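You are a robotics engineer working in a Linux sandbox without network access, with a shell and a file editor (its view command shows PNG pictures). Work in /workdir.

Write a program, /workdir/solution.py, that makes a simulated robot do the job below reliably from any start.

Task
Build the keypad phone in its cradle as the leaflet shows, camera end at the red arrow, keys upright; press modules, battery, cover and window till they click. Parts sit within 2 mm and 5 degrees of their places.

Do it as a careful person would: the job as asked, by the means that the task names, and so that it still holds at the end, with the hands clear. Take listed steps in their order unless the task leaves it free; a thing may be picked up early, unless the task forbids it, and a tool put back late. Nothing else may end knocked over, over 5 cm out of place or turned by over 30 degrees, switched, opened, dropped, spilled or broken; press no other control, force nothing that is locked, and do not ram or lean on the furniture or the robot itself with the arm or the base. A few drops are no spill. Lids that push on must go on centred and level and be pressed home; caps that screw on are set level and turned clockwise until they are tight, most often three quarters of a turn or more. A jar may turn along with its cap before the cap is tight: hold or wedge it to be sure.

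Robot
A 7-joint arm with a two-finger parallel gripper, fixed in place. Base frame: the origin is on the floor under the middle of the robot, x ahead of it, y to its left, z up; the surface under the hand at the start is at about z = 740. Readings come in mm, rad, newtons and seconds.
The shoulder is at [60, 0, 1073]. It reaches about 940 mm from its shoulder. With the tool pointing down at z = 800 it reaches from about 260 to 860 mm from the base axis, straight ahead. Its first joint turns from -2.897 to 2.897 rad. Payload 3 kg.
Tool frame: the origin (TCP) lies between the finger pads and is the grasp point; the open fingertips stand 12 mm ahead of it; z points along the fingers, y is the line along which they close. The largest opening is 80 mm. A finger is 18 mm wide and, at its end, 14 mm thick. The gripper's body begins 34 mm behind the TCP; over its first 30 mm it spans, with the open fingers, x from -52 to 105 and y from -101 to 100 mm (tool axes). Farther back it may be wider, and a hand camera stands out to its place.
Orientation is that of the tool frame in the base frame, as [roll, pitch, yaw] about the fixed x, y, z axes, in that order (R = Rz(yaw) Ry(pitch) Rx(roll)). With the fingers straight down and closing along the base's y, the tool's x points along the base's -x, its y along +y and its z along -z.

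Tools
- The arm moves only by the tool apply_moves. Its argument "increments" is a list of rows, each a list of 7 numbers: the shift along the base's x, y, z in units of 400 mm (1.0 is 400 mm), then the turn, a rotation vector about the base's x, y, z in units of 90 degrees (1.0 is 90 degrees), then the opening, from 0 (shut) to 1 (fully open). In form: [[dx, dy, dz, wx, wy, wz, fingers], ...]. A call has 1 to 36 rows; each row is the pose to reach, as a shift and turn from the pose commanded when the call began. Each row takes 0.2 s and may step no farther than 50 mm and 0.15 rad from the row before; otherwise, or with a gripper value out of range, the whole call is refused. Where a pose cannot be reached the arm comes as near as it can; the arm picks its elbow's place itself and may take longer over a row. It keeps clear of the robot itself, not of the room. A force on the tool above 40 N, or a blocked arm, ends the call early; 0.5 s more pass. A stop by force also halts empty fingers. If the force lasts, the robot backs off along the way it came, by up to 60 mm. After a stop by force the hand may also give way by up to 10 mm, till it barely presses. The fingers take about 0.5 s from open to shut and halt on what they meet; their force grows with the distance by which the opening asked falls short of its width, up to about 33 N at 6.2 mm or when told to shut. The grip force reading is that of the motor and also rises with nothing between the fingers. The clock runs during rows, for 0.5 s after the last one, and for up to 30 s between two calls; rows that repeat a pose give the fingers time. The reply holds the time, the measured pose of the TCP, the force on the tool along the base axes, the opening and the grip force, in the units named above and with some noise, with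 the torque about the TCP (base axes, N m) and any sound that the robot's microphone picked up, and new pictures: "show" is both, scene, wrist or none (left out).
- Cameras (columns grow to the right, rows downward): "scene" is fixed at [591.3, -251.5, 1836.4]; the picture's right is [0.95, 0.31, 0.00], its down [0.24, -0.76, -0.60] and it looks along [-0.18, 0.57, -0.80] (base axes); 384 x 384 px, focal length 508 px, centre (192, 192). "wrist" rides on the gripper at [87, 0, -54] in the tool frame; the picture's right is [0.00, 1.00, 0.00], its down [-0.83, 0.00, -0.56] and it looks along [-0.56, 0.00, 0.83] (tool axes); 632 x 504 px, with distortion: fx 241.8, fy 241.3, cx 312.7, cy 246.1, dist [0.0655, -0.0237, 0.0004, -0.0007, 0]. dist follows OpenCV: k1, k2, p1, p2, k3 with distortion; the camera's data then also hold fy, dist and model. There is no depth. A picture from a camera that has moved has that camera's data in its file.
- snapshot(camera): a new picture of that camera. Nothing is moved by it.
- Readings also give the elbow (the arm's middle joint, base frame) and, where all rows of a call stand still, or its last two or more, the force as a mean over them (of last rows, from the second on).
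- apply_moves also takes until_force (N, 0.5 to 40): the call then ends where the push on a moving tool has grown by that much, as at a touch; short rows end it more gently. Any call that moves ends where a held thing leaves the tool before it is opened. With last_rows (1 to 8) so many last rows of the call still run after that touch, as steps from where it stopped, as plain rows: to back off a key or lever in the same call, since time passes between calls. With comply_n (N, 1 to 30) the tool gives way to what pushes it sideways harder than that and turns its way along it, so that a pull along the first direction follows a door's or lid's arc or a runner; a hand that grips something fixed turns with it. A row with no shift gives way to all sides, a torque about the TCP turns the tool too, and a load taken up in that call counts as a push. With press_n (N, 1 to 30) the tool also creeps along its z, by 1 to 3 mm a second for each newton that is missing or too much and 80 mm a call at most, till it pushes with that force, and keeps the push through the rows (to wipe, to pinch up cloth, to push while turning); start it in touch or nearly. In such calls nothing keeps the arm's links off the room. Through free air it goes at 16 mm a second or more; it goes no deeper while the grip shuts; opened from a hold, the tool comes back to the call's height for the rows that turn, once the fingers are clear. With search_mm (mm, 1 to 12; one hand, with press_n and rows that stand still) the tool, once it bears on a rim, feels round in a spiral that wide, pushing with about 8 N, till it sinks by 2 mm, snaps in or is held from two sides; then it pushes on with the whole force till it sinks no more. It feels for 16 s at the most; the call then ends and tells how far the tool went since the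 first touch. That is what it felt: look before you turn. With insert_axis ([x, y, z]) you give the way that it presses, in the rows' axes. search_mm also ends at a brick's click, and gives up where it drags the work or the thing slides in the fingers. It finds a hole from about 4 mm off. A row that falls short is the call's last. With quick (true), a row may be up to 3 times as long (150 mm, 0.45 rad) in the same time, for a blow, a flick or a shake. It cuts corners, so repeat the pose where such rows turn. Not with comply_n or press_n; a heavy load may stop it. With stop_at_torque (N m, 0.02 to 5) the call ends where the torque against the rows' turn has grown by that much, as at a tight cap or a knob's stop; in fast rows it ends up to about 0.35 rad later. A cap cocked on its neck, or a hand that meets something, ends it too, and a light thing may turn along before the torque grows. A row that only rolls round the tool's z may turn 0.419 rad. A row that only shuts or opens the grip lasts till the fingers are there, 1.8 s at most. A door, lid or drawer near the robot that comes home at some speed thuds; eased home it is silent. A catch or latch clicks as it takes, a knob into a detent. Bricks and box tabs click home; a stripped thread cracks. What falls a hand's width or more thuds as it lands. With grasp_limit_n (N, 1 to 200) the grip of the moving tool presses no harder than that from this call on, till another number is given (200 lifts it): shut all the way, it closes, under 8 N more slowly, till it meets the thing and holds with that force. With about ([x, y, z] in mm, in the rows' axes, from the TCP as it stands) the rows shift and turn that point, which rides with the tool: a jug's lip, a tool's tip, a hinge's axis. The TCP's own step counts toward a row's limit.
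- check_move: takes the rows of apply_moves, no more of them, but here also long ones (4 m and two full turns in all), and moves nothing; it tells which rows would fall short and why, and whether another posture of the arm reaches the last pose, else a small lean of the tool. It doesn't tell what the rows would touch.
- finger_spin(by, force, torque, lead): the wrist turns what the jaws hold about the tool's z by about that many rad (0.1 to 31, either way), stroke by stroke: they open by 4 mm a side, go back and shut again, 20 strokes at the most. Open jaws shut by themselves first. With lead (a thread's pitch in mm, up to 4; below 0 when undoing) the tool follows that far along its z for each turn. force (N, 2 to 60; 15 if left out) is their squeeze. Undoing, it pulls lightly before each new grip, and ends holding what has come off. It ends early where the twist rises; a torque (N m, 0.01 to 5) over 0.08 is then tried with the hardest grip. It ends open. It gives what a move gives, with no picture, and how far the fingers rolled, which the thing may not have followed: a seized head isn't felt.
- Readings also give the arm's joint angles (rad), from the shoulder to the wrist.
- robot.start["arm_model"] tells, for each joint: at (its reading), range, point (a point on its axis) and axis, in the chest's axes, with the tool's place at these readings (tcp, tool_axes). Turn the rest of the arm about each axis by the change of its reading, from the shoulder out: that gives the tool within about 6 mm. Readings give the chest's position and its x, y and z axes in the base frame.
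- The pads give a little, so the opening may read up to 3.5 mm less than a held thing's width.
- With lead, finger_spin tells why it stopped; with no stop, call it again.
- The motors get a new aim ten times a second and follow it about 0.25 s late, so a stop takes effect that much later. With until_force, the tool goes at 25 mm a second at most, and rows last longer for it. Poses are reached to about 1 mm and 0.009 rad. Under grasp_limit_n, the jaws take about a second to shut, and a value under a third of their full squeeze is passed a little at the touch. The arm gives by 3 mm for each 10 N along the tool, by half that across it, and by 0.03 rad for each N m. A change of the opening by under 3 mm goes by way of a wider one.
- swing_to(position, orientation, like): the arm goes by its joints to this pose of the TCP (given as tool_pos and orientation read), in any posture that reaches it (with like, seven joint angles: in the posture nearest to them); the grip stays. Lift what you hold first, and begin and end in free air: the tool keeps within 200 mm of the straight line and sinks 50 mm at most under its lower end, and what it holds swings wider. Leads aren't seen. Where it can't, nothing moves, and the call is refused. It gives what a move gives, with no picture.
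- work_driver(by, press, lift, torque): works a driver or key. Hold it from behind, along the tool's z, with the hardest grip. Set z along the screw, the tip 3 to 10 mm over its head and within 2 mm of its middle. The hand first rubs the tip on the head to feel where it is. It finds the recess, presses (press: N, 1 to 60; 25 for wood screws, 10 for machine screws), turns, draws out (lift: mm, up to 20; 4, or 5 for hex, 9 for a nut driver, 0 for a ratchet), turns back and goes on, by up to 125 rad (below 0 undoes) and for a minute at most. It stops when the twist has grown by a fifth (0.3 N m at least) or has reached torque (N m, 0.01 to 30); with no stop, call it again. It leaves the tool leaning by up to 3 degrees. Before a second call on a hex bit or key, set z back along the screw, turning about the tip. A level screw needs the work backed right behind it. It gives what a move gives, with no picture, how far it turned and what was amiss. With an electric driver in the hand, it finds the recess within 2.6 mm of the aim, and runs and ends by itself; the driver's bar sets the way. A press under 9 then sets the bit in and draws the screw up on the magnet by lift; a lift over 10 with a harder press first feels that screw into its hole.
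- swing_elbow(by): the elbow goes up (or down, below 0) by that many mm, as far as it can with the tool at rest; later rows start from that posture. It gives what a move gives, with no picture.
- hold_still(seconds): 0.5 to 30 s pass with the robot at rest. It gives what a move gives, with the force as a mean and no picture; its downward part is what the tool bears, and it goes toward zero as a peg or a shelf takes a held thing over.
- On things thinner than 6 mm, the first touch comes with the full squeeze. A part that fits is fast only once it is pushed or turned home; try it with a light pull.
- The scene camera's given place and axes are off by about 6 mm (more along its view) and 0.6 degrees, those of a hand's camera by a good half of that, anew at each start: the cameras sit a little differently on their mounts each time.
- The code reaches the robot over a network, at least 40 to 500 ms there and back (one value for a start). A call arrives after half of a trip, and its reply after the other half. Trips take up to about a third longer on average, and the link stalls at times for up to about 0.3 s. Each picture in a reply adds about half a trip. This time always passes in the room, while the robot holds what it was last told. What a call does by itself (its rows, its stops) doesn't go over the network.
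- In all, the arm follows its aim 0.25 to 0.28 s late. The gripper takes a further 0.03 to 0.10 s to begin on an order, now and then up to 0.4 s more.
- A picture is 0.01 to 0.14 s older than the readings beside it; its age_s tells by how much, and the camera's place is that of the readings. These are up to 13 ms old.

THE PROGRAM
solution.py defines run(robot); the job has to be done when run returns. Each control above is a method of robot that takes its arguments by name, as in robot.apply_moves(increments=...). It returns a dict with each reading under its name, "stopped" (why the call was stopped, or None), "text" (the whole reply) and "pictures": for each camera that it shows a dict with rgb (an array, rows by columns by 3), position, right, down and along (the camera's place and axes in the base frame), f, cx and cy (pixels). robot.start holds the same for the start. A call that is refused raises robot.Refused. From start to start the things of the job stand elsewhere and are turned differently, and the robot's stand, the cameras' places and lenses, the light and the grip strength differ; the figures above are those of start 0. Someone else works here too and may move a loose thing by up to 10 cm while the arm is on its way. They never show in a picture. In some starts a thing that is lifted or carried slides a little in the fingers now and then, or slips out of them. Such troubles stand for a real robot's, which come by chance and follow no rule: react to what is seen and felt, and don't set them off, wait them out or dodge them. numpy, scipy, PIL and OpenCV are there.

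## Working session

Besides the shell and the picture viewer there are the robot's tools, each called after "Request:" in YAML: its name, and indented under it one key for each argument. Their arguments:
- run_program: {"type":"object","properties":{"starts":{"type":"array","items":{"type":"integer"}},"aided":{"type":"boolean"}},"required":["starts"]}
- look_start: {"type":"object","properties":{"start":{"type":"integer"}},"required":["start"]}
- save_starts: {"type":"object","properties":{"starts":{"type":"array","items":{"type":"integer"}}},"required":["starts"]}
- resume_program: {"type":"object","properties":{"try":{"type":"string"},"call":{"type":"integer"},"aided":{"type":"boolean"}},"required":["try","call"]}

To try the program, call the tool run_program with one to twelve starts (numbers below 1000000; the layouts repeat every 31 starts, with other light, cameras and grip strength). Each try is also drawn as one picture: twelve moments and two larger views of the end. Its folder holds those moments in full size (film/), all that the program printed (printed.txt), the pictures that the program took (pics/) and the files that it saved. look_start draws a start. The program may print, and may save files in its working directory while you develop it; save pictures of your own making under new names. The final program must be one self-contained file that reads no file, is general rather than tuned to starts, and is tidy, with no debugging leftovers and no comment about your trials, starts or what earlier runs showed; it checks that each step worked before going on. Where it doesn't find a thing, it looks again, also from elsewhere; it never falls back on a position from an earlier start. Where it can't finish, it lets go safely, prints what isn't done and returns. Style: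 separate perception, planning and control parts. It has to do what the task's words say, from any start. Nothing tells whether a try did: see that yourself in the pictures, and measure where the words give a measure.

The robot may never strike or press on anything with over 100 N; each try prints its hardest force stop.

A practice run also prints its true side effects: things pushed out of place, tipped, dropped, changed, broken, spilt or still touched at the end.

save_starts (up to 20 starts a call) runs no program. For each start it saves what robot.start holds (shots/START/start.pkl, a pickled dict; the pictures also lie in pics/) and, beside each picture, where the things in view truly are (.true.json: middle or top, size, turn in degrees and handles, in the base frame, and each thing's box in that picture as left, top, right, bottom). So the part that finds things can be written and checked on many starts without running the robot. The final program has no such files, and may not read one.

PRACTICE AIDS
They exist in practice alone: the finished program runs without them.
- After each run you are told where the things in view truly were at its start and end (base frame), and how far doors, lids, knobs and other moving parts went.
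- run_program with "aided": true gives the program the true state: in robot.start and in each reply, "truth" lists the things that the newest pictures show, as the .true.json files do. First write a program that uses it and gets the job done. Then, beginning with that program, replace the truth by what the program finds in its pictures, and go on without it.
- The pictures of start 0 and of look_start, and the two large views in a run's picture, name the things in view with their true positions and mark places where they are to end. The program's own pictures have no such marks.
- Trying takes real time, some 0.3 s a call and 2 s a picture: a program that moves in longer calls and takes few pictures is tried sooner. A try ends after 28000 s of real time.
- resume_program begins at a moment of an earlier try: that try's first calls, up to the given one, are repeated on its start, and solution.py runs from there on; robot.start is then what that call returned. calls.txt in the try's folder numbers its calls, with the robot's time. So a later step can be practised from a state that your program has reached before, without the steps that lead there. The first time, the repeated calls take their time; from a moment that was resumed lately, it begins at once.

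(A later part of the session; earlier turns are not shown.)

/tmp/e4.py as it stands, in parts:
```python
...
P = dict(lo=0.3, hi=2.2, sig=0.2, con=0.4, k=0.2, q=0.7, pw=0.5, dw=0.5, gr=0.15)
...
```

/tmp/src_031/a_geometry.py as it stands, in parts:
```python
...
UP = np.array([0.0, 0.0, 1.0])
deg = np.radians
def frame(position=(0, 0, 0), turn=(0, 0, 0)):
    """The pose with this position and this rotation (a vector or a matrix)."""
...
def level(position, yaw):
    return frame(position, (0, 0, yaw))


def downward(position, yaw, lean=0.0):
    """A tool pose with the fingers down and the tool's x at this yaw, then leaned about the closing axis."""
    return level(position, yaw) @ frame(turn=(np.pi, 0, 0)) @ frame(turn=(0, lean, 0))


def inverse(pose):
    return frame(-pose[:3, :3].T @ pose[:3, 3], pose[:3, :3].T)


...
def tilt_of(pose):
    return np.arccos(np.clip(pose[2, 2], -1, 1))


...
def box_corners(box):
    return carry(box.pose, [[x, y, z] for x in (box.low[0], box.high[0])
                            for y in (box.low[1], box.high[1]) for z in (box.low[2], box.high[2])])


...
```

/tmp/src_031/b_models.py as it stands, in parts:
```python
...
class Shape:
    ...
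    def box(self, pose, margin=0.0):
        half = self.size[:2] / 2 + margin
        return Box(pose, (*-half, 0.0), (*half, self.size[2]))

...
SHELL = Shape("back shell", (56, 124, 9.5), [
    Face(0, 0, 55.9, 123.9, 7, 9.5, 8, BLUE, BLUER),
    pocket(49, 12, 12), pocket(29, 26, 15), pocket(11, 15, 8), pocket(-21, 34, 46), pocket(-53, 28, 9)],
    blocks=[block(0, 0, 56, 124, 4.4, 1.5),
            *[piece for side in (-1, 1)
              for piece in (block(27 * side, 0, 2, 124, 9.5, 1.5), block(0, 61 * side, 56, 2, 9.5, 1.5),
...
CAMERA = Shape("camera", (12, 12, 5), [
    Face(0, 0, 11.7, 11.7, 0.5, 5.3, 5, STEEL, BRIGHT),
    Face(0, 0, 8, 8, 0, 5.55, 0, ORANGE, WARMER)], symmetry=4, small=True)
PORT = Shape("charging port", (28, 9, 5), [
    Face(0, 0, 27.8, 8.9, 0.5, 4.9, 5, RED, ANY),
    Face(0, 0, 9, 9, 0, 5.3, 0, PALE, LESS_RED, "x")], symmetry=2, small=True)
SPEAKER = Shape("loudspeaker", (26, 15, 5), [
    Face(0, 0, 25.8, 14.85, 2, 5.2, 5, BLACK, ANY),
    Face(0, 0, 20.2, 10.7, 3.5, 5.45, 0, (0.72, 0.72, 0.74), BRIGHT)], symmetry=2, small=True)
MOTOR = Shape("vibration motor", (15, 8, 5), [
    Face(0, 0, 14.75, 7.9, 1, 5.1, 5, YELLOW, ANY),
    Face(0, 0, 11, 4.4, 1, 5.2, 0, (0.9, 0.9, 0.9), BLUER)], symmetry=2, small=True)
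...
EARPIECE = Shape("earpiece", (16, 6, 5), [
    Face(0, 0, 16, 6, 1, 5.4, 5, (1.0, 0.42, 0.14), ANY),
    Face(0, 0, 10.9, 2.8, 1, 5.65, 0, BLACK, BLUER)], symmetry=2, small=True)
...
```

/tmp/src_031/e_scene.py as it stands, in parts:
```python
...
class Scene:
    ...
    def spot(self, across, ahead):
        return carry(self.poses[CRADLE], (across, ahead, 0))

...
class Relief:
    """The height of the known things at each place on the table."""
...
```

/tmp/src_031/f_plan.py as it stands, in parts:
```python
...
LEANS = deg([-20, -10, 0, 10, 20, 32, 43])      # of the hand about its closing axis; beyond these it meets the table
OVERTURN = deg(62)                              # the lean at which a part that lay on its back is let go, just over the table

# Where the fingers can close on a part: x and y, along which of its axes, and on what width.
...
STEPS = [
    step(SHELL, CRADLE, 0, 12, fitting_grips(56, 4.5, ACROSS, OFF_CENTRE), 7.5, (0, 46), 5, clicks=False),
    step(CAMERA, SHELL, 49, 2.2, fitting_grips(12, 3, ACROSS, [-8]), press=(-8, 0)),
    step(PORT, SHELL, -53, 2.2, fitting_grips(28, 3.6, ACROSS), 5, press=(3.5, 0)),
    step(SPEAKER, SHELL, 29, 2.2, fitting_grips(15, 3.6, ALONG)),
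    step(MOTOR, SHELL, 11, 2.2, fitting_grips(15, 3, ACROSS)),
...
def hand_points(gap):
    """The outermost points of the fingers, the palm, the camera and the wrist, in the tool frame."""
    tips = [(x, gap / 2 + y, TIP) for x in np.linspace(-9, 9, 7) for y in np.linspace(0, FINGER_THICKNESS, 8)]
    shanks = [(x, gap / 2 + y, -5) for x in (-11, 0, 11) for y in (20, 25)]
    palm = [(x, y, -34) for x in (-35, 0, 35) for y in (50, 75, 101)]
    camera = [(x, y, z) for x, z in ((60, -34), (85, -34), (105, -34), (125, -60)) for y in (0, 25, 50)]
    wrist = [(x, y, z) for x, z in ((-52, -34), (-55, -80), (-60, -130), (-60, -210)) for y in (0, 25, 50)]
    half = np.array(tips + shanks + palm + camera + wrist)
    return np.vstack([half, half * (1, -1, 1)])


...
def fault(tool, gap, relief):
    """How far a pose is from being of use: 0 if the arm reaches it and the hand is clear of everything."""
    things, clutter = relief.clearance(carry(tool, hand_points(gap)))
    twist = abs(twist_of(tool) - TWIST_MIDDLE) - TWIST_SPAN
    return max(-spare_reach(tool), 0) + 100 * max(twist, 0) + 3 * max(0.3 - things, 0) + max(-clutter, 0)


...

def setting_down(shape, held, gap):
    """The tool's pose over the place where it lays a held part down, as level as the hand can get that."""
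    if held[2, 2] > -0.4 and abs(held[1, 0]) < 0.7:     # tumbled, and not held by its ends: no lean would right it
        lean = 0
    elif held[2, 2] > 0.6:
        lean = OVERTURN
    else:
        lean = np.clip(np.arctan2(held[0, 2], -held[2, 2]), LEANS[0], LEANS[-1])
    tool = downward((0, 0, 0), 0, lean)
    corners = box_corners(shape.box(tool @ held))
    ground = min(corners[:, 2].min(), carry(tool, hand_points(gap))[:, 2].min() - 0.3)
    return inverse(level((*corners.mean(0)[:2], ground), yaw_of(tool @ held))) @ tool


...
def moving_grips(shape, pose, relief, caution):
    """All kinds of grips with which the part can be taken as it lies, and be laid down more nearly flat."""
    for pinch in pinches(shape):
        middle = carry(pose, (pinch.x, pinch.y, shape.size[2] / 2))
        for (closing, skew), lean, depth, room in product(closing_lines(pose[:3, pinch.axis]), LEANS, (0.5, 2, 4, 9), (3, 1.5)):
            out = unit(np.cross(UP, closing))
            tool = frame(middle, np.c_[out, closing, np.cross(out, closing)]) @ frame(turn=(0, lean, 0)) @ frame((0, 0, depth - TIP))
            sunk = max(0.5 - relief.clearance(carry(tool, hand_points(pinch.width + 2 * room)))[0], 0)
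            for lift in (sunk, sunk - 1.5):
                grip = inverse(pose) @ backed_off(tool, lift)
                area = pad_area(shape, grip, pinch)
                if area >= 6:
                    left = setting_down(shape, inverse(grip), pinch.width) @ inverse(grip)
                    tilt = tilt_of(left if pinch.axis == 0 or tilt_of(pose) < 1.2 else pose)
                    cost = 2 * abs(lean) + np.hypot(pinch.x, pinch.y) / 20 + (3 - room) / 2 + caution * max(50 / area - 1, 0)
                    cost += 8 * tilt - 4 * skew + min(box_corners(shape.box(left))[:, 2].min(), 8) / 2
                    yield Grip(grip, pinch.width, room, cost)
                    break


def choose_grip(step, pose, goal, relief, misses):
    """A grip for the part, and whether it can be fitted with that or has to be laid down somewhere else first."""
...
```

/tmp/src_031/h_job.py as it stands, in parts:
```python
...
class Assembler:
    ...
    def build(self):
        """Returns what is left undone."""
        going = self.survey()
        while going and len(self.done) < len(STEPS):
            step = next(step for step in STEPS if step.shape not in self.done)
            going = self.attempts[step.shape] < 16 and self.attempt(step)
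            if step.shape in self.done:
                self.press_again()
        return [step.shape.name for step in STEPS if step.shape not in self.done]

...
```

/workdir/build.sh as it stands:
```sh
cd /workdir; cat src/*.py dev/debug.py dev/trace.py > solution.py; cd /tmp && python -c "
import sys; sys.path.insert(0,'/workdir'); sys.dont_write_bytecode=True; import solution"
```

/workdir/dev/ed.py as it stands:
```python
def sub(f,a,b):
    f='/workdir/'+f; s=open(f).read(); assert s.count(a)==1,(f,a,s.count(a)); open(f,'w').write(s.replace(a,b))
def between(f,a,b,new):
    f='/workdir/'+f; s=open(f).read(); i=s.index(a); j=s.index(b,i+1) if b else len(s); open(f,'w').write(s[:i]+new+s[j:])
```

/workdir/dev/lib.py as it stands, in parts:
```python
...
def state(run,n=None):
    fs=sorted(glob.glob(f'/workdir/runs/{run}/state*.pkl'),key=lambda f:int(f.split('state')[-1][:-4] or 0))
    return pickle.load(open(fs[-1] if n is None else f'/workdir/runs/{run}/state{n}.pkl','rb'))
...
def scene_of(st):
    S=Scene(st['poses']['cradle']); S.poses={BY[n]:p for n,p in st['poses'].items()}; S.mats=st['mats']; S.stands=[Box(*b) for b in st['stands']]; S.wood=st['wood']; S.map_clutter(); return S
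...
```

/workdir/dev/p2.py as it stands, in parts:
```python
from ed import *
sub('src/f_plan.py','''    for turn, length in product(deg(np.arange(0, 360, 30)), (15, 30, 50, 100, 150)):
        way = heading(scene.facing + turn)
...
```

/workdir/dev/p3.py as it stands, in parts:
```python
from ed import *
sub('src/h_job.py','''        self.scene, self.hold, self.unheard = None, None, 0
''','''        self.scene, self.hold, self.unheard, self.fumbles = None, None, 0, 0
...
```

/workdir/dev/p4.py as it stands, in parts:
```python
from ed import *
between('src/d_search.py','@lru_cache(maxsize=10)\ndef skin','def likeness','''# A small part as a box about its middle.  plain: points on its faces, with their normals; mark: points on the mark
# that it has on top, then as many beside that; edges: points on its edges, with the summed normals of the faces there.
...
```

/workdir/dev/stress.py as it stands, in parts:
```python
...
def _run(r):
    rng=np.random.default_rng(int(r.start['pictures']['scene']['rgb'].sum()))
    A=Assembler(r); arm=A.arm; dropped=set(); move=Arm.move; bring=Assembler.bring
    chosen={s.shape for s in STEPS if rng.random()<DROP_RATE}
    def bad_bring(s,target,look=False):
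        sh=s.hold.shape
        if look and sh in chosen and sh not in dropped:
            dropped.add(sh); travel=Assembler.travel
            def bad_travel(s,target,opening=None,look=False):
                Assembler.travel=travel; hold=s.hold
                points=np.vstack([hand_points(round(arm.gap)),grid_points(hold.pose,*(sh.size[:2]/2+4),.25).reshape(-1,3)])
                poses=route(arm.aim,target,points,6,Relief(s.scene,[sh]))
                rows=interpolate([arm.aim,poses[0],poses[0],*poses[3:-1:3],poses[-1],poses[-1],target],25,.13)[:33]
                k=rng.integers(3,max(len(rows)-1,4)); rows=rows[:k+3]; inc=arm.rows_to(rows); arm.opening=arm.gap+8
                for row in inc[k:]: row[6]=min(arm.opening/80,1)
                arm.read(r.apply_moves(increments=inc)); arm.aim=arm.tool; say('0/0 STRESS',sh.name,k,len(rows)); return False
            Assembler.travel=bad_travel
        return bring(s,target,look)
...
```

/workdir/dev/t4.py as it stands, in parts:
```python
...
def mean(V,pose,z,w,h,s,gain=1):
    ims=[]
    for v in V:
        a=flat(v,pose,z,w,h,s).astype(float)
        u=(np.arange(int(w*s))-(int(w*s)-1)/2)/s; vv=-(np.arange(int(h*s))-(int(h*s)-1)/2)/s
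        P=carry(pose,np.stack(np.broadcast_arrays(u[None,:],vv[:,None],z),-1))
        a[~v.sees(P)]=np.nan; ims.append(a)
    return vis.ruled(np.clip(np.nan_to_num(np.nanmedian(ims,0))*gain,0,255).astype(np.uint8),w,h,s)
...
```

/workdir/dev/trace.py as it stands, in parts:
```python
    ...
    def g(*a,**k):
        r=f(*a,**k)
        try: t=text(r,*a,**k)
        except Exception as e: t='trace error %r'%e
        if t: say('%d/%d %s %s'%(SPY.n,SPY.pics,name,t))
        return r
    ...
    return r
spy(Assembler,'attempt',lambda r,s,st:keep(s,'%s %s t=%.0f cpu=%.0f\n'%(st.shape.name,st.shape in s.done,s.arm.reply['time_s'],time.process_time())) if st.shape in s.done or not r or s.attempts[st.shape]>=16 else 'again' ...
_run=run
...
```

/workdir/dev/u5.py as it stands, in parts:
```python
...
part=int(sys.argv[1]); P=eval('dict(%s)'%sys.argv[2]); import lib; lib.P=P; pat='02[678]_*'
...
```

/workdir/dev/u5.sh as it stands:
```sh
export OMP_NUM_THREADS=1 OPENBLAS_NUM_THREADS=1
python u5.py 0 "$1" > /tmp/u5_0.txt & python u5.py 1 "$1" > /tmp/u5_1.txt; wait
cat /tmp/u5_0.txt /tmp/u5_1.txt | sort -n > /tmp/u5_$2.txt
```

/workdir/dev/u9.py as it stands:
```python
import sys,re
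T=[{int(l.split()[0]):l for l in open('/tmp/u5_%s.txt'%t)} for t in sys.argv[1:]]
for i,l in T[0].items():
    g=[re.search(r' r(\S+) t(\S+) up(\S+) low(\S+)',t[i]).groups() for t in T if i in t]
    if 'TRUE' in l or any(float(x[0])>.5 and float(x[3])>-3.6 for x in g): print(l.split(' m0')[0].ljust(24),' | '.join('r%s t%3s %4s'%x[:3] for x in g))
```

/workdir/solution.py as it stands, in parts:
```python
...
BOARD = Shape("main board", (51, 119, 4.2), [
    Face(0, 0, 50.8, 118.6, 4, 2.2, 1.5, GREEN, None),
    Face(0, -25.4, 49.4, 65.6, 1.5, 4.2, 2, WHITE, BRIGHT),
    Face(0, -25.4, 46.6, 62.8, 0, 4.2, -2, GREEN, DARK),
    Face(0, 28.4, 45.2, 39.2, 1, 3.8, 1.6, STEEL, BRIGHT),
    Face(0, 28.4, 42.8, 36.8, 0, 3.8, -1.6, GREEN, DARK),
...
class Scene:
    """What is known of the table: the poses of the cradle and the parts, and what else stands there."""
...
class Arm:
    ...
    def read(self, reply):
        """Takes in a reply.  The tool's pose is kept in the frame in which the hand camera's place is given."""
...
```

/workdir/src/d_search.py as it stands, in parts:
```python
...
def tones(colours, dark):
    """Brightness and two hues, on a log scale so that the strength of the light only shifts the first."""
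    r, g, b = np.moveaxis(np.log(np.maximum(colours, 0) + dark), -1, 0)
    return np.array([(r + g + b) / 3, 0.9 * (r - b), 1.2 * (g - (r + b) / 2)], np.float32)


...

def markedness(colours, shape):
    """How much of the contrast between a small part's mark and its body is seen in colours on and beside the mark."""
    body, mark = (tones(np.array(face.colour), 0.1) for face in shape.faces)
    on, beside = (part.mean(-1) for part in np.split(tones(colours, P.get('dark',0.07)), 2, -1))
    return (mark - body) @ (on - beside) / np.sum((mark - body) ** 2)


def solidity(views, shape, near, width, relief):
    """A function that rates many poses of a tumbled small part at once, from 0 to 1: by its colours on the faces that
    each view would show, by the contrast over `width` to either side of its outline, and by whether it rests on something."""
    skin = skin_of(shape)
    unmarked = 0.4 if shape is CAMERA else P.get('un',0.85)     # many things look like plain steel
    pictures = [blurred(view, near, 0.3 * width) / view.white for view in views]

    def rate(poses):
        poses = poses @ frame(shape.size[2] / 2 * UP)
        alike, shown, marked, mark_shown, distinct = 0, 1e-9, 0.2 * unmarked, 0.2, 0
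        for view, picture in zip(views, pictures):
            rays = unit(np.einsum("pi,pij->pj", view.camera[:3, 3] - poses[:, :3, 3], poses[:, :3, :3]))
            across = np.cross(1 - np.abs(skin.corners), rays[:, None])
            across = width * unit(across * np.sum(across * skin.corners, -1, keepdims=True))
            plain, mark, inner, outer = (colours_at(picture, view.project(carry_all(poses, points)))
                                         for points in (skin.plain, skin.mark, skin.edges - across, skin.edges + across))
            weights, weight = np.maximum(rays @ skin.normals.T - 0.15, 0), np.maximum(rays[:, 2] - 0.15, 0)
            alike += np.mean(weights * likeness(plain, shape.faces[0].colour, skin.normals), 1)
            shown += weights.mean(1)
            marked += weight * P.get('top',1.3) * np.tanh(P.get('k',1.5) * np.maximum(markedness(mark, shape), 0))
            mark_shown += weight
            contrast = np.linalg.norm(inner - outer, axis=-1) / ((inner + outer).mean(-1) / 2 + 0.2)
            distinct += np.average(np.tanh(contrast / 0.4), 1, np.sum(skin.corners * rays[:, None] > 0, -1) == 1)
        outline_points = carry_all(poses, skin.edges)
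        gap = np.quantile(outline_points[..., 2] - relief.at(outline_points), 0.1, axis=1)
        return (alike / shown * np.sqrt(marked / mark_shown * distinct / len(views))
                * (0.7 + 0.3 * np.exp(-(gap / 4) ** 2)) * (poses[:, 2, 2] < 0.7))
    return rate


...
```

```bash
cd /workdir/dev; export OMP_NUM_THREADS=1 OPENBLAS_NUM_THREADS=1; cat > p5.py <<'E'
from ed import *
between('src/d_search.py','def markedness','def solidity','''def markedness(colours, shape):
    """How clearly the colours on and beside the place of a small part's mark show that mark, from 0 to about 1."""
    body, mark = (tones(np.array(face.colour), 0.1) for face in shape.faces)
    on, beside = (part.mean(-1) for part in np.split(tones(colours, 0.02), 2, -1))
    share = (mark - body) @ (on - beside) / np.sum((mark - body) ** 2)
    gain = 4 if shape is EARPIECE else 1.8      # its black slot shows only faintly on a shaded face
    return 1.15 * np.tanh(gain * np.maximum(share, 0))


''')
sub('src/d_search.py',"P.get('un',0.85)","0.85")
sub('src/d_search.py',"weight * P.get('top',1.3) * np.tanh(P.get('k',1.5) * np.maximum(markedness(mark, shape), 0))","weight * markedness(mark, shape)")
sub('src/f_plan.py','''OVERTURN = deg(62)                              # the lean at which a part that lay on its back is let go, just over the table
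''','''OVERTURN = deg(62)                              # the most, for a part that lay on its back and is let go just over the table
''')
between('src/f_plan.py','def setting_down','    tool = downward((0, 0, 0), 0, lean)','''def tipping_tilt(shape):
    """The tilt under which a part that is raised from its back surely falls on its side, and not back again."""
    return deg(170) - np.arctan2(shape.size[1], shape.size[2])


def setting_down(shape, held, gap):
    """The tool's pose over the place where it lays a held part down, as level as the hand can get that."""
    righting = np.arctan2(held[0, 2], -held[2, 2])
    lean = np.clip(righting, LEANS[0], np.clip(righting - tipping_tilt(shape), LEANS[-1], OVERTURN))
    if held[2, 2] > -0.4 and abs(held[1, 0]) < 0.7:     # tumbled, and not held by its ends: no lean would right it
        lean = 0
''')
sub('src/f_plan.py','''                    cost += 8 * tilt - 4 * skew + min(box_corners(shape.box(left))[:, 2].min(), 8) / 2
''','''                    fall = box_corners(shape.box(left))[:, 2].min()
                    cost += 8 * (tilt if tilt < tipping_tilt(shape) + 0.1 else np.pi) - 4 * skew + 2 * np.log1p(fall)
''')
sub('src/f_plan.py','''    palm = [(x, y, -34) for x in (-35, 0, 35) for y in (50, 75, 101)]
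''','''    palm = [(x, y, -34) for x in (-35, 0, 35) for y in np.linspace(50, 101, 6)]
''')
sub('src/f_plan.py','''    wrist = [(x, y, z) for x, z in ((-52, -34), (-55, -80), (-60, -130), (-60, -210)) for y in (0, 25, 50)]
''','''    wrist = [(x, y, z) for x, z in ((-52, -34), (-53, -50), (-55, -80), (-60, -130), (-60, -210)) for y in range(0, 60, 10)]
''')
E
python p5.py; sh u5.sh "" d; python u9.py old d | grep -E "arpiece|camera|speaker"; cat > u11.py <<'E'
from lib import *
import time
st=state('030_start73',193); S=scene_of(st)
for sh in (CAMERA,PORT,SPEAKER,MOTOR,EARPIECE):
  step=[s for s in STEPS if s.shape is sh][0]; S.poses.pop(sh,None); R=Relief(S); goal=S.poses[SHELL]@frame((0,0,2))
  for roll in (180,90):
    for yaw in (0,70,160,250):
        piv=sh.size[2]/2*UP; h=sh.size[2]/2 if roll==180 else sh.size[1]/2
        p=level(S.spot(0,-170)+h*UP,deg(yaw))@frame(turn=(deg(roll),0,0))@frame(-piv)
        t=time.time(); g,f=choose_grip(step,p,goal,R,[]); held=inverse(g.pose); d=setting_down(sh,held,g.width); left=d@held
        print(sh.name[-7:],roll,yaw,'w%.0f grip lean %.0f'%(g.width,180-np.degrees(tilt_of(p@g.pose))),'down lean %.0f tilt %.0f fall %.1f cost %.1f fault %.1f'%(180-np.degrees(tilt_of(d)),np.degrees(tilt_of(left)),box_corners(sh.box(left))[:,2].min(),g.cost,fault(p@g.pose,g.width+2*g.room,R)),'%.1fs'%(time.time()-t))
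E
python u11.py
```

```text
9 TRUE t  0 camera       r0.46 t 60  -86 | r0.54 t 64 -145
10 false camera          r0.51 t180  -61 | r0.51 t180  -61
18 TRUE t180 speaker     r0.75 t180  -64 | r0.75 t180  -64
20 TRUE t180 speaker     r0.75 t180  -41 | r0.75 t180  -41
33 false camera          r0.53 t180   30 | r0.53 t180   30
40 TRUE t 90 speaker     r0.87 t 90  -45 | r0.91 t 90  -45
52 TRUE t 90 arpiece     r0.78 t180 -120 | r0.86 t 90  136
58 TRUE t 90 camera      r0.63 t 90  137 | r0.67 t 90  136
87 TRUE t 90 speaker     r0.89 t 90  -44 | r0.93 t 90  -44
95 false camera          r0.47 t112  -43 | r0.56 t 90  133
99 false camera          r0.44 t180  107 | r0.54 t 90  137
100 false camera         r0.44 t115  -43 | r0.54 t 90  140
104 false camera         r0.41 t137  137 | r0.51 t 91  130
105 false camera         r0.44 t111  -45 | r0.52 t 69  134
126 TRUE t 90 camera     r0.71 t 90  138 | r0.76 t 90  138
131 TRUE t 90 camera     r0.65 t 90  137 | r0.69 t 90  138
146 TRUE t 90 speaker    r0.93 t 90  135 | r0.95 t 90  135
150 TRUE t 90 arpiece    r0.72 t180 -102 | r0.73 t180   80
151 TRUE t 90 arpiece    r0.73 t180 -102 | r0.79 t 90  -44
152 TRUE t 90 arpiece    r0.73 t180   -4 | r0.82 t 90  142
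153 TRUE t180 arpiece    r0.79 t180  -20 | r0.79 t180  -20
154 TRUE t180 arpiece    r0.77 t180  -59 | r0.77 t180  -59
155 TRUE t 90 arpiece    r0.74 t180  -92 | r0.87 t 90  -44
156 TRUE t 90 arpiece    r0.74 t180 -123 | r0.88 t 90  -45
157 TRUE t 90 camera     r0.62 t 90  133 | r0.67 t 90  133
159 TRUE t 90 speaker    r0.85 t 90  134 | r0.93 t 90  134
162 TRUE t 67 arpiece    r0.67 t180 -129 | r0.79 t 90   46
163 TRUE t 67 arpiece    r0.62 t180 -136 | r0.77 t 90   46
165 TRUE t 90 arpiece    r0.78 t180 -137 | r0.87 t 90   45
camera 180 0 w12 grip lean 20 down lean 57 tilt 103 fall 15.7 cost 21.3 fault 0.0 0.6s
camera 180 70 w12 grip lean 20 down lean 57 tilt 103 fall 15.7 cost 21.3 fault 0.0 0.6s
camera 180 160 w12 grip lean 20 down lean 57 tilt 103 fall 15.7 cost 21.3 fault 0.0 0.6s
camera 180 250 w12 grip lean 20 down lean 57 tilt 103 fall 15.7 cost 21.3 fault 0.0 0.6s
camera 90 0 w12 grip lean 20 down lean 43 tilt 27 fall 1.9 cost 7.0 fault 0.0 0.4s
camera 90 70 w12 grip lean 10 down lean 43 tilt 37 fall -0.0 cost 7.2 fault 0.0 0.4s
camera 90 160 w12 grip lean 43 down lean 20 tilt 27 fall -0.0 cost 5.8 fault 0.0 0.4s
camera 90 250 w12 grip lean 43 down lean 20 tilt 27 fall 0.0 cost 6.0 fault 0.0 0.4s
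ng port 180 0 w28 grip lean 20 down lean 51 tilt 109 fall 10.4 cost 21.7 fault 0.0 0.6s
ng port 180 70 w28 grip lean 20 down lean 51 tilt 109 fall 10.4 cost 21.7 fault 0.0 0.6s
ng port 180 160 w28 grip lean 20 down lean 51 tilt 109 fall 10.4 cost 21.7 fault 0.0 0.6s
ng port 180 250 w28 grip lean 20 down lean 51 tilt 109 fall 10.4 cost 21.7 fault 0.0 0.6s
ng port 90 0 w28 grip lean 20 down lean 43 tilt 27 fall 2.5 cost 8.0 fault 0.0 0.4s
ng port 90 70 w28 grip lean 20 down lean 20 tilt 50 fall -0.0 cost 8.3 fault 0.0 0.4s
ng port 90 160 w28 grip lean 43 down lean 20 tilt 27 fall 0.0 cost 7.0 fault 0.0 0.4s
ng port 90 250 w28 grip lean 43 down lean 20 tilt 27 fall 0.3 cost 7.1 fault 0.0 0.4s
speaker 180 0 w26 grip lean 20 down lean 62 tilt 98 fall 17.5 cost 20.9 fault 0.0 0.7s
speaker 180 70 w26 grip lean 20 down lean 62 tilt 98 fall 17.5 cost 20.9 fault 0.0 0.7s
speaker 180 160 w26 grip lean 20 down lean 62 tilt 98 fall 17.5 cost 20.9 fault 0.0 0.7s
speaker 180 250 w26 grip lean 20 down lean 62 tilt 98 fall 17.5 cost 20.9 fault 0.0 0.7s
speaker 90 0 w26 grip lean 20 down lean 43 tilt 27 fall -0.0 cost 5.6 fault 0.0 0.4s
speaker 90 70 w26 grip lean 43 down lean 20 tilt 27 fall 0.0 cost 6.2 fault 0.0 0.4s
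speaker 90 160 w26 grip lean 43 down lean 20 tilt 27 fall 0.0 cost 5.3 fault 0.0 0.4s
speaker 90 250 w26 grip lean 43 down lean 20 tilt 27 fall 0.0 cost 5.4 fault 0.0 0.4s
n motor 180 0 w15 grip lean 43 down lean 20 tilt 117 fall 1.9 cost 21.6 fault 0.0 0.6s
n motor 180 70 w15 grip lean 43 down lean 20 tilt 117 fall 0.7 cost 21.0 fault 0.0 0.6s
n motor 180 160 w15 grip lean 43 down lean 20 tilt 117 fall 0.0 cost 20.6 fault 0.0 0.7s
n motor 180 250 w15 grip lean 43 down lean 20 tilt 117 fall 0.7 cost 21.0 fault 0.0 0.6s
n motor 90 0 w15 grip lean 20 down lean 43 tilt 27 fall 3.2 cost 8.3 fault 0.0 0.4s
n motor 90 70 w15 grip lean 20 down lean 20 tilt 50 fall 0.0 cost 8.7 fault 0.0 0.3s
n motor 90 160 w15 grip lean 43 down lean 20 tilt 27 fall 0.6 cost 7.8 fault 0.0 0.4s
n motor 90 250 w15 grip lean 43 down lean 20 tilt 27 fall 0.3 cost 7.9 fault 0.0 0.3s
arpiece 180 0 w16 grip lean 43 down lean 20 tilt 117 fall 3.2 cost 22.3 fault 0.0 0.6s
arpiece 180 70 w16 grip lean 43 down lean 20 tilt 117 fall 3.2 cost 22.3 fault 0.0 0.6s
arpiece 180 160 w16 grip lean 43 down lean 20 tilt 117 fall 3.2 cost 22.3 fault 0.0 0.6s
arpiece 180 250 w16 grip lean 43 down lean 20 tilt 117 fall 3.2 cost 22.3 fault 0.0 0.6s
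arpiece 90 0 w16 grip lean 20 down lean 43 tilt 27 fall 3.2 cost 9.5 fault 0.0 0.3s
arpiece 90 70 w16 grip lean 10 down lean 43 tilt 37 fall 3.5 cost 9.6 fault 0.0 0.3s
arpiece 90 160 w16 grip lean 43 down lean 20 tilt 27 fall 3.6 cost 9.7 fault 0.0 0.3s
arpiece 90 250 w16 grip lean 20 down lean 43 tilt 27 fall 3.2 cost 9.5 fault 0.0 0.3s
```

```bash
cd /workdir/dev; cat > p6.py <<'E'
from ed import *
sub('src/h_job.py','self.attempts[step.shape] < 16','self.attempts[step.shape] < 24')
sub('dev/trace.py','s.attempts[st.shape]>=16','s.attempts[st.shape]>=24')
s=open('/workdir/dev/stress.py').read()
s=s.replace("    chosen={s.shape for s in STEPS if rng.random()<DROP_RATE}\n","    chosen={s.shape for s in STEPS if rng.random()<DROP_RATE}; times=Counter({sh:1 for sh in chosen}); times.update(globals().get('TIMES',{})); chosen=set(times)\n    if 'KEEP' in globals(): STEPS[:]=[s for s in STEPS if s.shape in KEEP]; A.unheard=0\n")
s=s.replace("if look and sh in chosen and sh not in dropped:\n            dropped.add(sh);","if look and sh in chosen and times[sh]>0:\n            times[sh]-=1; s.attempts[sh]=1;")
s=s.replace(">=8):",">=10):")
open('/workdir/dev/stress.py','w').write(s)
E
python p6.py; cd ..; sh stress.sh 0 0; cat >> solution.py <<'E'
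TIMES={BOARD:4}; KEEP=(SHELL,BOARD); ALL=list(STEPS)
_id=Scene.identify
def _identify(s,shapes,sights):
    if len(shapes)==len(KEEP) and len(s.poses)==1: shapes=[t.shape for t in ALL]
    return _id(s,shapes,sights)
Scene.identify=_identify
E
python -m py_compile solution.py; rm -rf __pycache__
```

```text
(no output)
```

Request:
run_program:
  starts: [0,1,2,3,4,5,6,7]
  aided: true

```text
start 0: the program ran to its end; ended at 588 s after 206 calls; force stops 0; side effects: none; picture: runs/032_start0/film.png
truly, at the start (base frame, mm): back shell middle [387.0, 632.0, 751.0], turned -57.0 degrees; main board middle [327.0, 724.0, 756.0], turned -57.0 degrees; number keypad middle [428.0, 326.0, 758.0], turned -40.0 degrees; call keypad middle [501.0, 265.0, 758.0], turned -40.0 degrees; charging port middle [186.0, 592.0, 756.0], turned -57.0 degrees; flat battery middle [252.0, 545.0, 757.0], turned -57.0 degrees; loudspeaker middle [237.0, 624.0, 756.0], turned -57.0 degrees; square camera middle [199.0, 683.0, 756.0], turned -57.0 degrees; display middle [541.0, 336.0, 757.0], turned -40.0 degrees; earpiece middle [591.0, 294.0, 757.0], turned -40.0 degrees; front cover middle [510.0, 449.0, 750.0], turned -58.0 degrees; screen window middle [620.0, 400.0, 755.0], turned -40.0 degrees; parts board middle [287.0, 647.0, 747.0], turned -57.0 degrees; parts board middle [540.0, 356.0, 747.0], turned -40.0 degrees
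truly, at the end (base frame, mm): back shell middle [452.0, 523.0, 758.0], turned -45.0 degrees; main board middle [452.0, 524.0, 761.0], turned -45.0 degrees; number keypad middle [428.0, 326.0, 758.0], turned -40.0 degrees; call keypad middle [501.0, 265.0, 758.0], turned -40.0 degrees; charging port middle [185.0, 592.0, 756.0], turned -57.0 degrees; flat battery middle [251.0, 545.0, 757.0], turned -57.0 degrees; loudspeaker middle [236.0, 624.0, 756.0], turned -57.0 degrees; square camera middle [197.0, 683.0, 756.0], turned -57.0 degrees; display middle [541.0, 336.0, 757.0], turned -40.0 degrees; earpiece middle [591.0, 294.0, 757.0], turned -40.0 degrees; front cover middle [510.0, 449.0, 750.0], turned -58.0 degrees; screen window middle [620.0, 400.0, 755.0], turned -40.0 degrees; parts board middle [540.0, 356.0, 747.0], turned -40.0 degrees; parts board middle [286.0, 648.0, 747.0], turned -57.0 degrees; leaflet middle [663.0, 692.0, 873.0], turned -44.0 degrees
The phone is assembled.

start 1: the program ran to its end; ended at 436 s after 136 calls; force stops 0; side effects: none; picture: runs/032_start1/film.png
truly, at the start (base frame, mm): back shell middle [331.0, 722.0, 751.0], turned -28.0 degrees; main board middle [233.0, 772.0, 756.0], turned -28.0 degrees; number keypad middle [416.0, 371.0, 758.0], turned -47.0 degrees; call keypad middle [480.0, 301.0, 758.0], turned -47.0 degrees; charging port middle [176.0, 588.0, 756.0], turned -28.0 degrees; flat battery middle [257.0, 580.0, 757.0], turned -28.0 degrees; vibration motor middle [114.0, 620.0, 756.0], turned -28.0 degrees; loudspeaker middle [204.0, 641.0, 756.0], turned -28.0 degrees; square camera middle [142.0, 673.0, 756.0], turned -28.0 degrees; display middle [529.0, 367.0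, 757.0], turned -47.0 degrees; front cover middle [330.0, 436.0, 748.0], turned -62.0 degrees; screen window middle [616.0, 419.0, 755.0], turned -47.0 degrees; parts board middle [237.0, 686.0, 747.0], turned -28.0 degrees
truly, at the end (base frame, mm): back shell middle [417.0, 558.0, 758.0], turned -45.0 degrees; main board middle [417.0, 558.0, 761.0], turned -45.0 degrees; number keypad middle [416.0, 371.0, 758.0], turned -47.0 degrees; call keypad middle [480.0, 301.0, 758.0], turned -47.0 degrees; charging port middle [176.0, 588.0, 756.0], turned -28.0 degrees; flat battery middle [257.0, 580.0, 757.0], turned -28.0 degrees; vibration motor middle [114.0, 620.0, 756.0], turned -28.0 degrees; loudspeaker middle [204.0, 641.0, 756.0], turned -28.0 degrees; square camera middle [142.0, 673.0, 756.0], turned -28.0 degrees; display middle [529.0, 367.0, 757.0], turned -47.0 degrees; earpiece middle [573.0, 319.0, 757.0], turned -47.0 degrees; front cover middle [330.0, 436.0, 748.0], turned -62.0 degrees; screen window middle [616.0, 419.0, 755.0], turned -47.0 degrees; parts board middle [531.0, 386.0, 747.0], turned -47.0 degrees; parts board middle [237.0, 686.0, 747.0], turned -28.0 degrees; leaflet middle [601.0, 752.0, 873.0], turned -45.0 degrees
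The phone is assembled.

start 2: the program ran to its end; ended at 837 s after 285 calls; force stops 0; side effects: none; picture: runs/032_start2/film.png
truly, at the start (base frame, mm): back shell middle [354.0, 720.0, 751.0], turned -65.0 degrees; main board middle [272.0, 814.0, 756.0], turned -50.0 degrees; number keypad middle [399.0, 446.0, 758.0], turned -42.0 degrees; call keypad middle [469.0, 383.0, 758.0], turned -42.0 degrees; flat battery middle [221.0, 626.0, 757.0], turned -50.0 degrees; loudspeaker middle [196.0, 703.0, 756.0], turned -50.0 degrees; display middle [512.0, 452.0, 757.0], turned -42.0 degrees; earpiece middle [560.0, 408.0, 757.0], turned -42.0 degrees; front cover middle [693.0, 495.0, 748.0], turned 140.0 degrees; screen window middle [594.0, 513.0, 755.0], turned -42.0 degrees
truly, at the end (base frame, mm): back shell middle [417.0, 629.0, 758.0], turned -45.0 degrees; main board middle [417.0, 630.0, 761.0], turned -45.0 degrees; number keypad middle [399.0, 446.0, 758.0], turned -42.0 degrees; call keypad middle [469.0, 383.0, 758.0], turned -42.0 degrees; charging port middle [150.0, 664.0, 756.0], turned -50.0 degrees; flat battery middle [221.0, 626.0, 757.0], turned -50.0 degrees; loudspeaker middle [196.0, 703.0, 756.0], turned -50.0 degrees; square camera middle [150.0, 756.0, 756.0], turned -50.0 degrees; display middle [512.0, 452.0, 757.0], turned -42.0 degrees; earpiece middle [560.0, 408.0, 757.0], turned -42.0 degrees; front cover middle [693.0, 495.0, 748.0], turned 140.0 degrees; screen window middle [594.0, 513.0, 755.0], turned -42.0 degrees; parts board middle [512.0, 472.0, 747.0], turned -42.0 degrees; parts board middle [243.0, 732.0, 747.0], turned -50.0 degrees; leaflet middle [572.0, 844.0, 873.0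], turned -39.0 degrees
truly, parts that move: light switch rocker turns from -7 (shut) to 7 (open) degrees: 7 at the start, 7 to 7 on the way, 7 at the end
The phone is assembled.

start 3: the program ran to its end; ended at 317 s after 110 calls; force stops 0; side effects: none; picture: runs/032_start3/film.png
truly, at the start (base frame, mm): back shell middle [461.0, 681.0, 751.0], turned 123.0 degrees; main board middle [345.0, 746.0, 756.0], turned -38.0 degrees; number keypad middle [461.0, 412.0, 758.0], turned -58.0 degrees; call keypad middle [512.0, 331.0, 758.0], turned -58.0 degrees; charging port middle [256.0, 574.0, 756.0], turned -38.0 degrees; flat battery middle [334.0, 552.0, 757.0], turned -38.0 degrees; vibration motor middle [201.0, 617.0, 756.0], turned -38.0 degrees; loudspeaker middle [293.0, 621.0, 756.0], turned -38.0 degrees; square camera middle [237.0, 664.0, 756.0], turned -38.0 degrees; display middle [572.0, 387.0, 757.0], turned -58.0 degrees; earpiece middle [607.0, 332.0, 757.0], turned -58.0 degrees; front cover middle [632.0, 503.0, 750.0], turned 135.0 degrees; screen window middle [667.0, 424.0, 755.0], turned -58.0 degrees; parts board middle [577.0, 406.0, 747.0], turned -58.0 degrees
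truly, at the end (base frame, mm): back shell middle [488.0, 558.0, 758.0], turned -45.0 degrees; main board middle [488.0, 558.0, 761.0], turned -45.0 degrees; number keypad middle [461.0, 412.0, 758.0], turned -58.0 degrees; call keypad middle [512.0, 331.0, 758.0], turned -58.0 degrees; charging port middle [256.0, 574.0, 756.0], turned -38.0 degrees; flat battery middle [334.0, 552.0, 757.0], turned -38.0 degrees; vibration motor middle [201.0, 617.0, 756.0], turned -38.0 degrees; loudspeaker middle [293.0, 621.0, 756.0], turned -38.0 degrees; square camera middle [237.0, 664.0, 756.0], turned -38.0 degrees; display middle [572.0, 387.0, 757.0], turned -58.0 degrees; earpiece middle [607.0, 332.0, 757.0], turned -58.0 degrees; front cover middle [632.0, 503.0, 750.0], turned 135.0 degrees; screen window middle [667.0, 424.0, 755.0], turned -58.0 degrees; parts board middle [577.0, 406.0, 747.0], turned -58.0 degrees; parts board middle [333.0, 660.0, 747.0], turned -38.0 degrees; leaflet middle [699.0, 709.0, 873.0], turned -46.0 degrees
The phone is assembled.

start 4: the program ran to its end; ended at 762 s after 218 calls; force stops 0; side effects: none; picture: runs/032_start4/film.png
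truly, at the start (base frame, mm): back shell middle [257.0, 806.0, 750.0], turned -34.0 degrees; main board middle [309.0, 740.0, 756.0], turned -41.0 degrees; number keypad middle [415.0, 353.0, 758.0], turned -50.0 degrees; call keypad middle [476.0, 280.0, 758.0], turned -50.0 degrees; charging port middle [212.0, 573.0, 756.0], turned -41.0 degrees; flat battery middle [288.0, 547.0, 757.0], turned -41.0 degrees; loudspeaker middle [251.0, 618.0, 756.0], turned -41.0 degrees; display middle [528.0, 343.0, 757.0], turned -50.0 degrees; earpiece middle [569.0, 293.0, 757.0], turned -50.0 degrees; front cover middle [540.0, 504.0, 749.0], turned 134.0 degrees; screen window middle [617.0, 391.0, 755.0], turned -50.0 degrees; parts board middle [531.0, 362.0, 747.0], turned -50.0 degrees; parts board middle [293.0, 655.0, 747.0], turned -41.0 degrees
truly, at the end (base frame, mm): back shell middle [453.0, 524.0, 758.0], turned -45.0 degrees; main board middle [457.0, 626.0, 742.0], turned -45.0 degrees; number keypad middle [415.0, 353.0, 758.0], turned -50.0 degrees; call keypad middle [476.0, 280.0, 758.0], turned -50.0 degrees; charging port middle [212.0, 573.0, 756.0], turned -41.0 degrees; flat battery middle [288.0, 547.0, 757.0], turned -41.0 degrees; vibration motor middle [158.0, 619.0, 756.0], turned -41.0 degrees; loudspeaker middle [251.0, 619.0, 756.0], turned -41.0 degrees; square camera middle [198.0, 665.0, 756.0], turned -41.0 degrees; display middle [528.0, 343.0, 757.0], turned -50.0 degrees; earpiece middle [569.0, 293.0, 757.0], turned -50.0 degrees; front cover middle [540.0, 504.0, 749.0], turned 134.0 degrees; screen window middle [617.0, 391.0, 755.0], turned -50.0 degrees; parts board middle [531.0, 362.0, 747.0], turned -50.0 degrees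; parts board middle [293.0, 655.0, 747.0], turned -41.0 degrees; leaflet middle [659.0, 701.0, 873.0], turned -43.0 degrees
truly, parts that move: light switch rocker turns from -7 (shut) to 7 (open) degrees: 7 at the start, 7 to 7 on the way, 7 at the end
Not done: main board

start 5: the program ran to its end; ended at 657 s after 189 calls; force stops 0; side effects: none; picture: runs/032_start5/film.png
truly, at the start (base frame, mm): back shell middle [415.0, 703.0, 751.0], turned -44.0 degrees; main board middle [336.0, 779.0, 756.0], turned -44.0 degrees; number keypad middle [466.0, 360.0, 758.0], turned -36.0 degrees; call keypad middle [542.0, 305.0, 758.0], turned -36.0 degrees; charging port middle [229.0, 618.0, 756.0], turned -44.0 degrees; flat battery middle [304.0, 588.0, 757.0], turned -44.0 degrees; loudspeaker middle [271.0, 662.0, 756.0], turned -44.0 degrees; display middle [577.0, 378.0, 757.0], turned -36.0 degrees; earpiece middle [630.0, 340.0, 757.0], turned -36.0 degrees; front cover middle [740.0, 397.0, 748.0], turned -40.0 degrees; screen window middle [652.0, 447.0, 755.0], turned -36.0 degrees; parts board middle [576.0, 398.0, 747.0], turned -36.0 degrees
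truly, at the end (base frame, mm): back shell middle [488.0, 559.0, 758.0], turned -45.0 degrees; main board middle [483.0, 661.0, 742.0], turned -46.0 degrees; number keypad middle [466.0, 360.0, 758.0], turned -36.0 degrees; call keypad middle [542.0, 305.0, 758.0], turned -36.0 degrees; charging port middle [229.0, 618.0, 756.0], turned -44.0 degrees; flat battery middle [304.0, 588.0, 757.0], turned -44.0 degrees; loudspeaker middle [271.0, 662.0, 756.0], turned -44.0 degrees; square camera middle [220.0, 710.0, 756.0], turned -44.0 degrees; display middle [577.0, 378.0, 757.0], turned -36.0 degrees; earpiece middle [630.0, 340.0, 757.0], turned -36.0 degrees; front cover middle [740.0, 397.0, 748.0], turned -40.0 degrees; screen window middle [652.0, 447.0, 755.0], turned -36.0 degrees; parts board middle [576.0, 398.0, 747.0], turned -36.0 degrees; parts board middle [314.0, 696.0, 747.0], turned -44.0 degrees; leaflet middle [651.0, 764.0, 873.0], turned -50.0 degrees
Not done: main board

start 6: the program ran to its end; ended at 275 s after 92 calls; force stops 0; side effects: none; picture: runs/032_start6/film.png
truly, at the start (base frame, mm): back shell middle [466.0, 625.0, 751.0], turned -50.0 degrees; main board middle [394.0, 709.0, 756.0], turned -50.0 degrees; number keypad middle [539.0, 335.0, 758.0], turned -45.0 degrees; call keypad middle [606.0, 268.0, 758.0], turned -45.0 degrees; charging port middle [272.0, 559.0, 756.0], turned -50.0 degrees; flat battery middle [344.0, 522.0, 757.0], turned -50.0 degrees; loudspeaker middle [318.0, 598.0, 756.0], turned -50.0 degrees; display middle [652.0, 336.0, 757.0], turned -45.0 degrees; earpiece middle [698.0, 290.0, 757.0], turned -45.0 degrees; front cover middle [639.0, 440.0, 750.0],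 turned -59.0 degrees; screen window middle [737.0, 393.0, 755.0], turned -45.0 degrees
truly, at the end (base frame, mm): back shell middle [524.0, 523.0, 758.0], turned -45.0 degrees; main board middle [523.0, 523.0, 761.0], turned -45.0 degrees; number keypad middle [539.0, 335.0, 758.0], turned -45.0 degrees; call keypad middle [606.0, 268.0, 758.0], turned -45.0 degrees; charging port middle [272.0, 559.0, 756.0], turned -50.0 degrees; flat battery middle [344.0, 522.0, 757.0], turned -50.0 degrees; vibration motor middle [227.0, 613.0, 756.0], turned -50.0 degrees; loudspeaker middle [318.0, 598.0, 756.0], turned -50.0 degrees; square camera middle [273.0, 652.0, 756.0], turned -50.0 degrees; display middle [652.0, 336.0, 757.0], turned -45.0 degrees; earpiece middle [698.0, 290.0, 757.0], turned -45.0 degrees; front cover middle [639.0, 440.0, 750.0], turned -59.0 degrees; screen window middle [737.0, 393.0, 755.0], turned -45.0 degrees; parts board middle [365.0, 628.0, 747.0], turned -50.0 degrees; parts board middle [653.0, 355.0, 747.0], turned -45.0 degrees; leaflet middle [720.0, 698.0, 873.0], turned -48.0 degrees
The phone is assembled.

start 7: the program ran to its end; ended at 930 s after 293 calls; force stops 0; side effects: none; picture: runs/032_start7/film.png
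truly, at the start (base frame, mm): back shell middle [415.0, 623.0, 751.0], turned 123.0 degrees; main board middle [335.0, 674.0, 756.0], turned -49.0 degrees; number keypad middle [492.0, 313.0, 758.0], turned -44.0 degrees; call keypad middle [560.0, 247.0, 758.0], turned -44.0 degrees; charging port middle [214.0, 524.0, 756.0], turned -49.0 degrees; flat battery middle [286.0, 486.0, 757.0], turned -49.0 degrees; vibration motor middle [169.0, 577.0, 756.0], turned -49.0 degrees; loudspeaker middle [260.0, 563.0, 756.0], turned -49.0 degrees; square camera middle [214.0, 616.0, 756.0], turned -49.0 degrees; display middle [605.0, 316.0, 757.0], turned -44.0 degrees; earpiece middle [652.0, 271.0, 757.0], turned -44.0 degrees; front cover middle [609.0, 436.0, 750.0], turned -44.0 degrees; screen window middle [688.0, 374.0, 755.0], turned -44.0 degrees; parts board middle [606.0, 336.0, 747.0], turned -44.0 degrees
truly, at the end (base frame, mm): back shell middle [488.0, 488.0, 758.0], turned -45.0 degrees; main board middle [488.0, 489.0, 761.0], turned -45.0 degrees; number keypad middle [492.0, 313.0, 758.0], turned -44.0 degrees; call keypad middle [560.0, 247.0, 758.0], turned -44.0 degrees; charging port middle [208.0, 534.0, 756.0], turned -50.0 degrees; flat battery middle [281.0, 493.0, 757.0], turned -49.0 degrees; loudspeaker middle [255.0, 571.0, 756.0], turned -51.0 degrees; square camera middle [209.0, 625.0, 756.0], turned -46.0 degrees; display middle [605.0, 316.0, 757.0], turned -44.0 degrees; earpiece middle [652.0, 271.0, 757.0], turned -44.0 degrees; front cover middle [609.0, 436.0, 750.0], turned -44.0 degrees; screen window middle [688.0, 374.0, 755.0], turned -44.0 degrees; parts board middle [606.0, 336.0, 747.0], turned -44.0 degrees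; parts board middle [302.0, 601.0, 747.0], turned -50.0 degrees; leaflet middle [667.0, 675.0, 873.0], turned -41.0 degrees
truly, parts that move: light switch rocker turns from -7 (shut) to 7 (open) degrees: 7 at the start, 7 to 7 on the way, 7 at the end
The phone is assembled.
```

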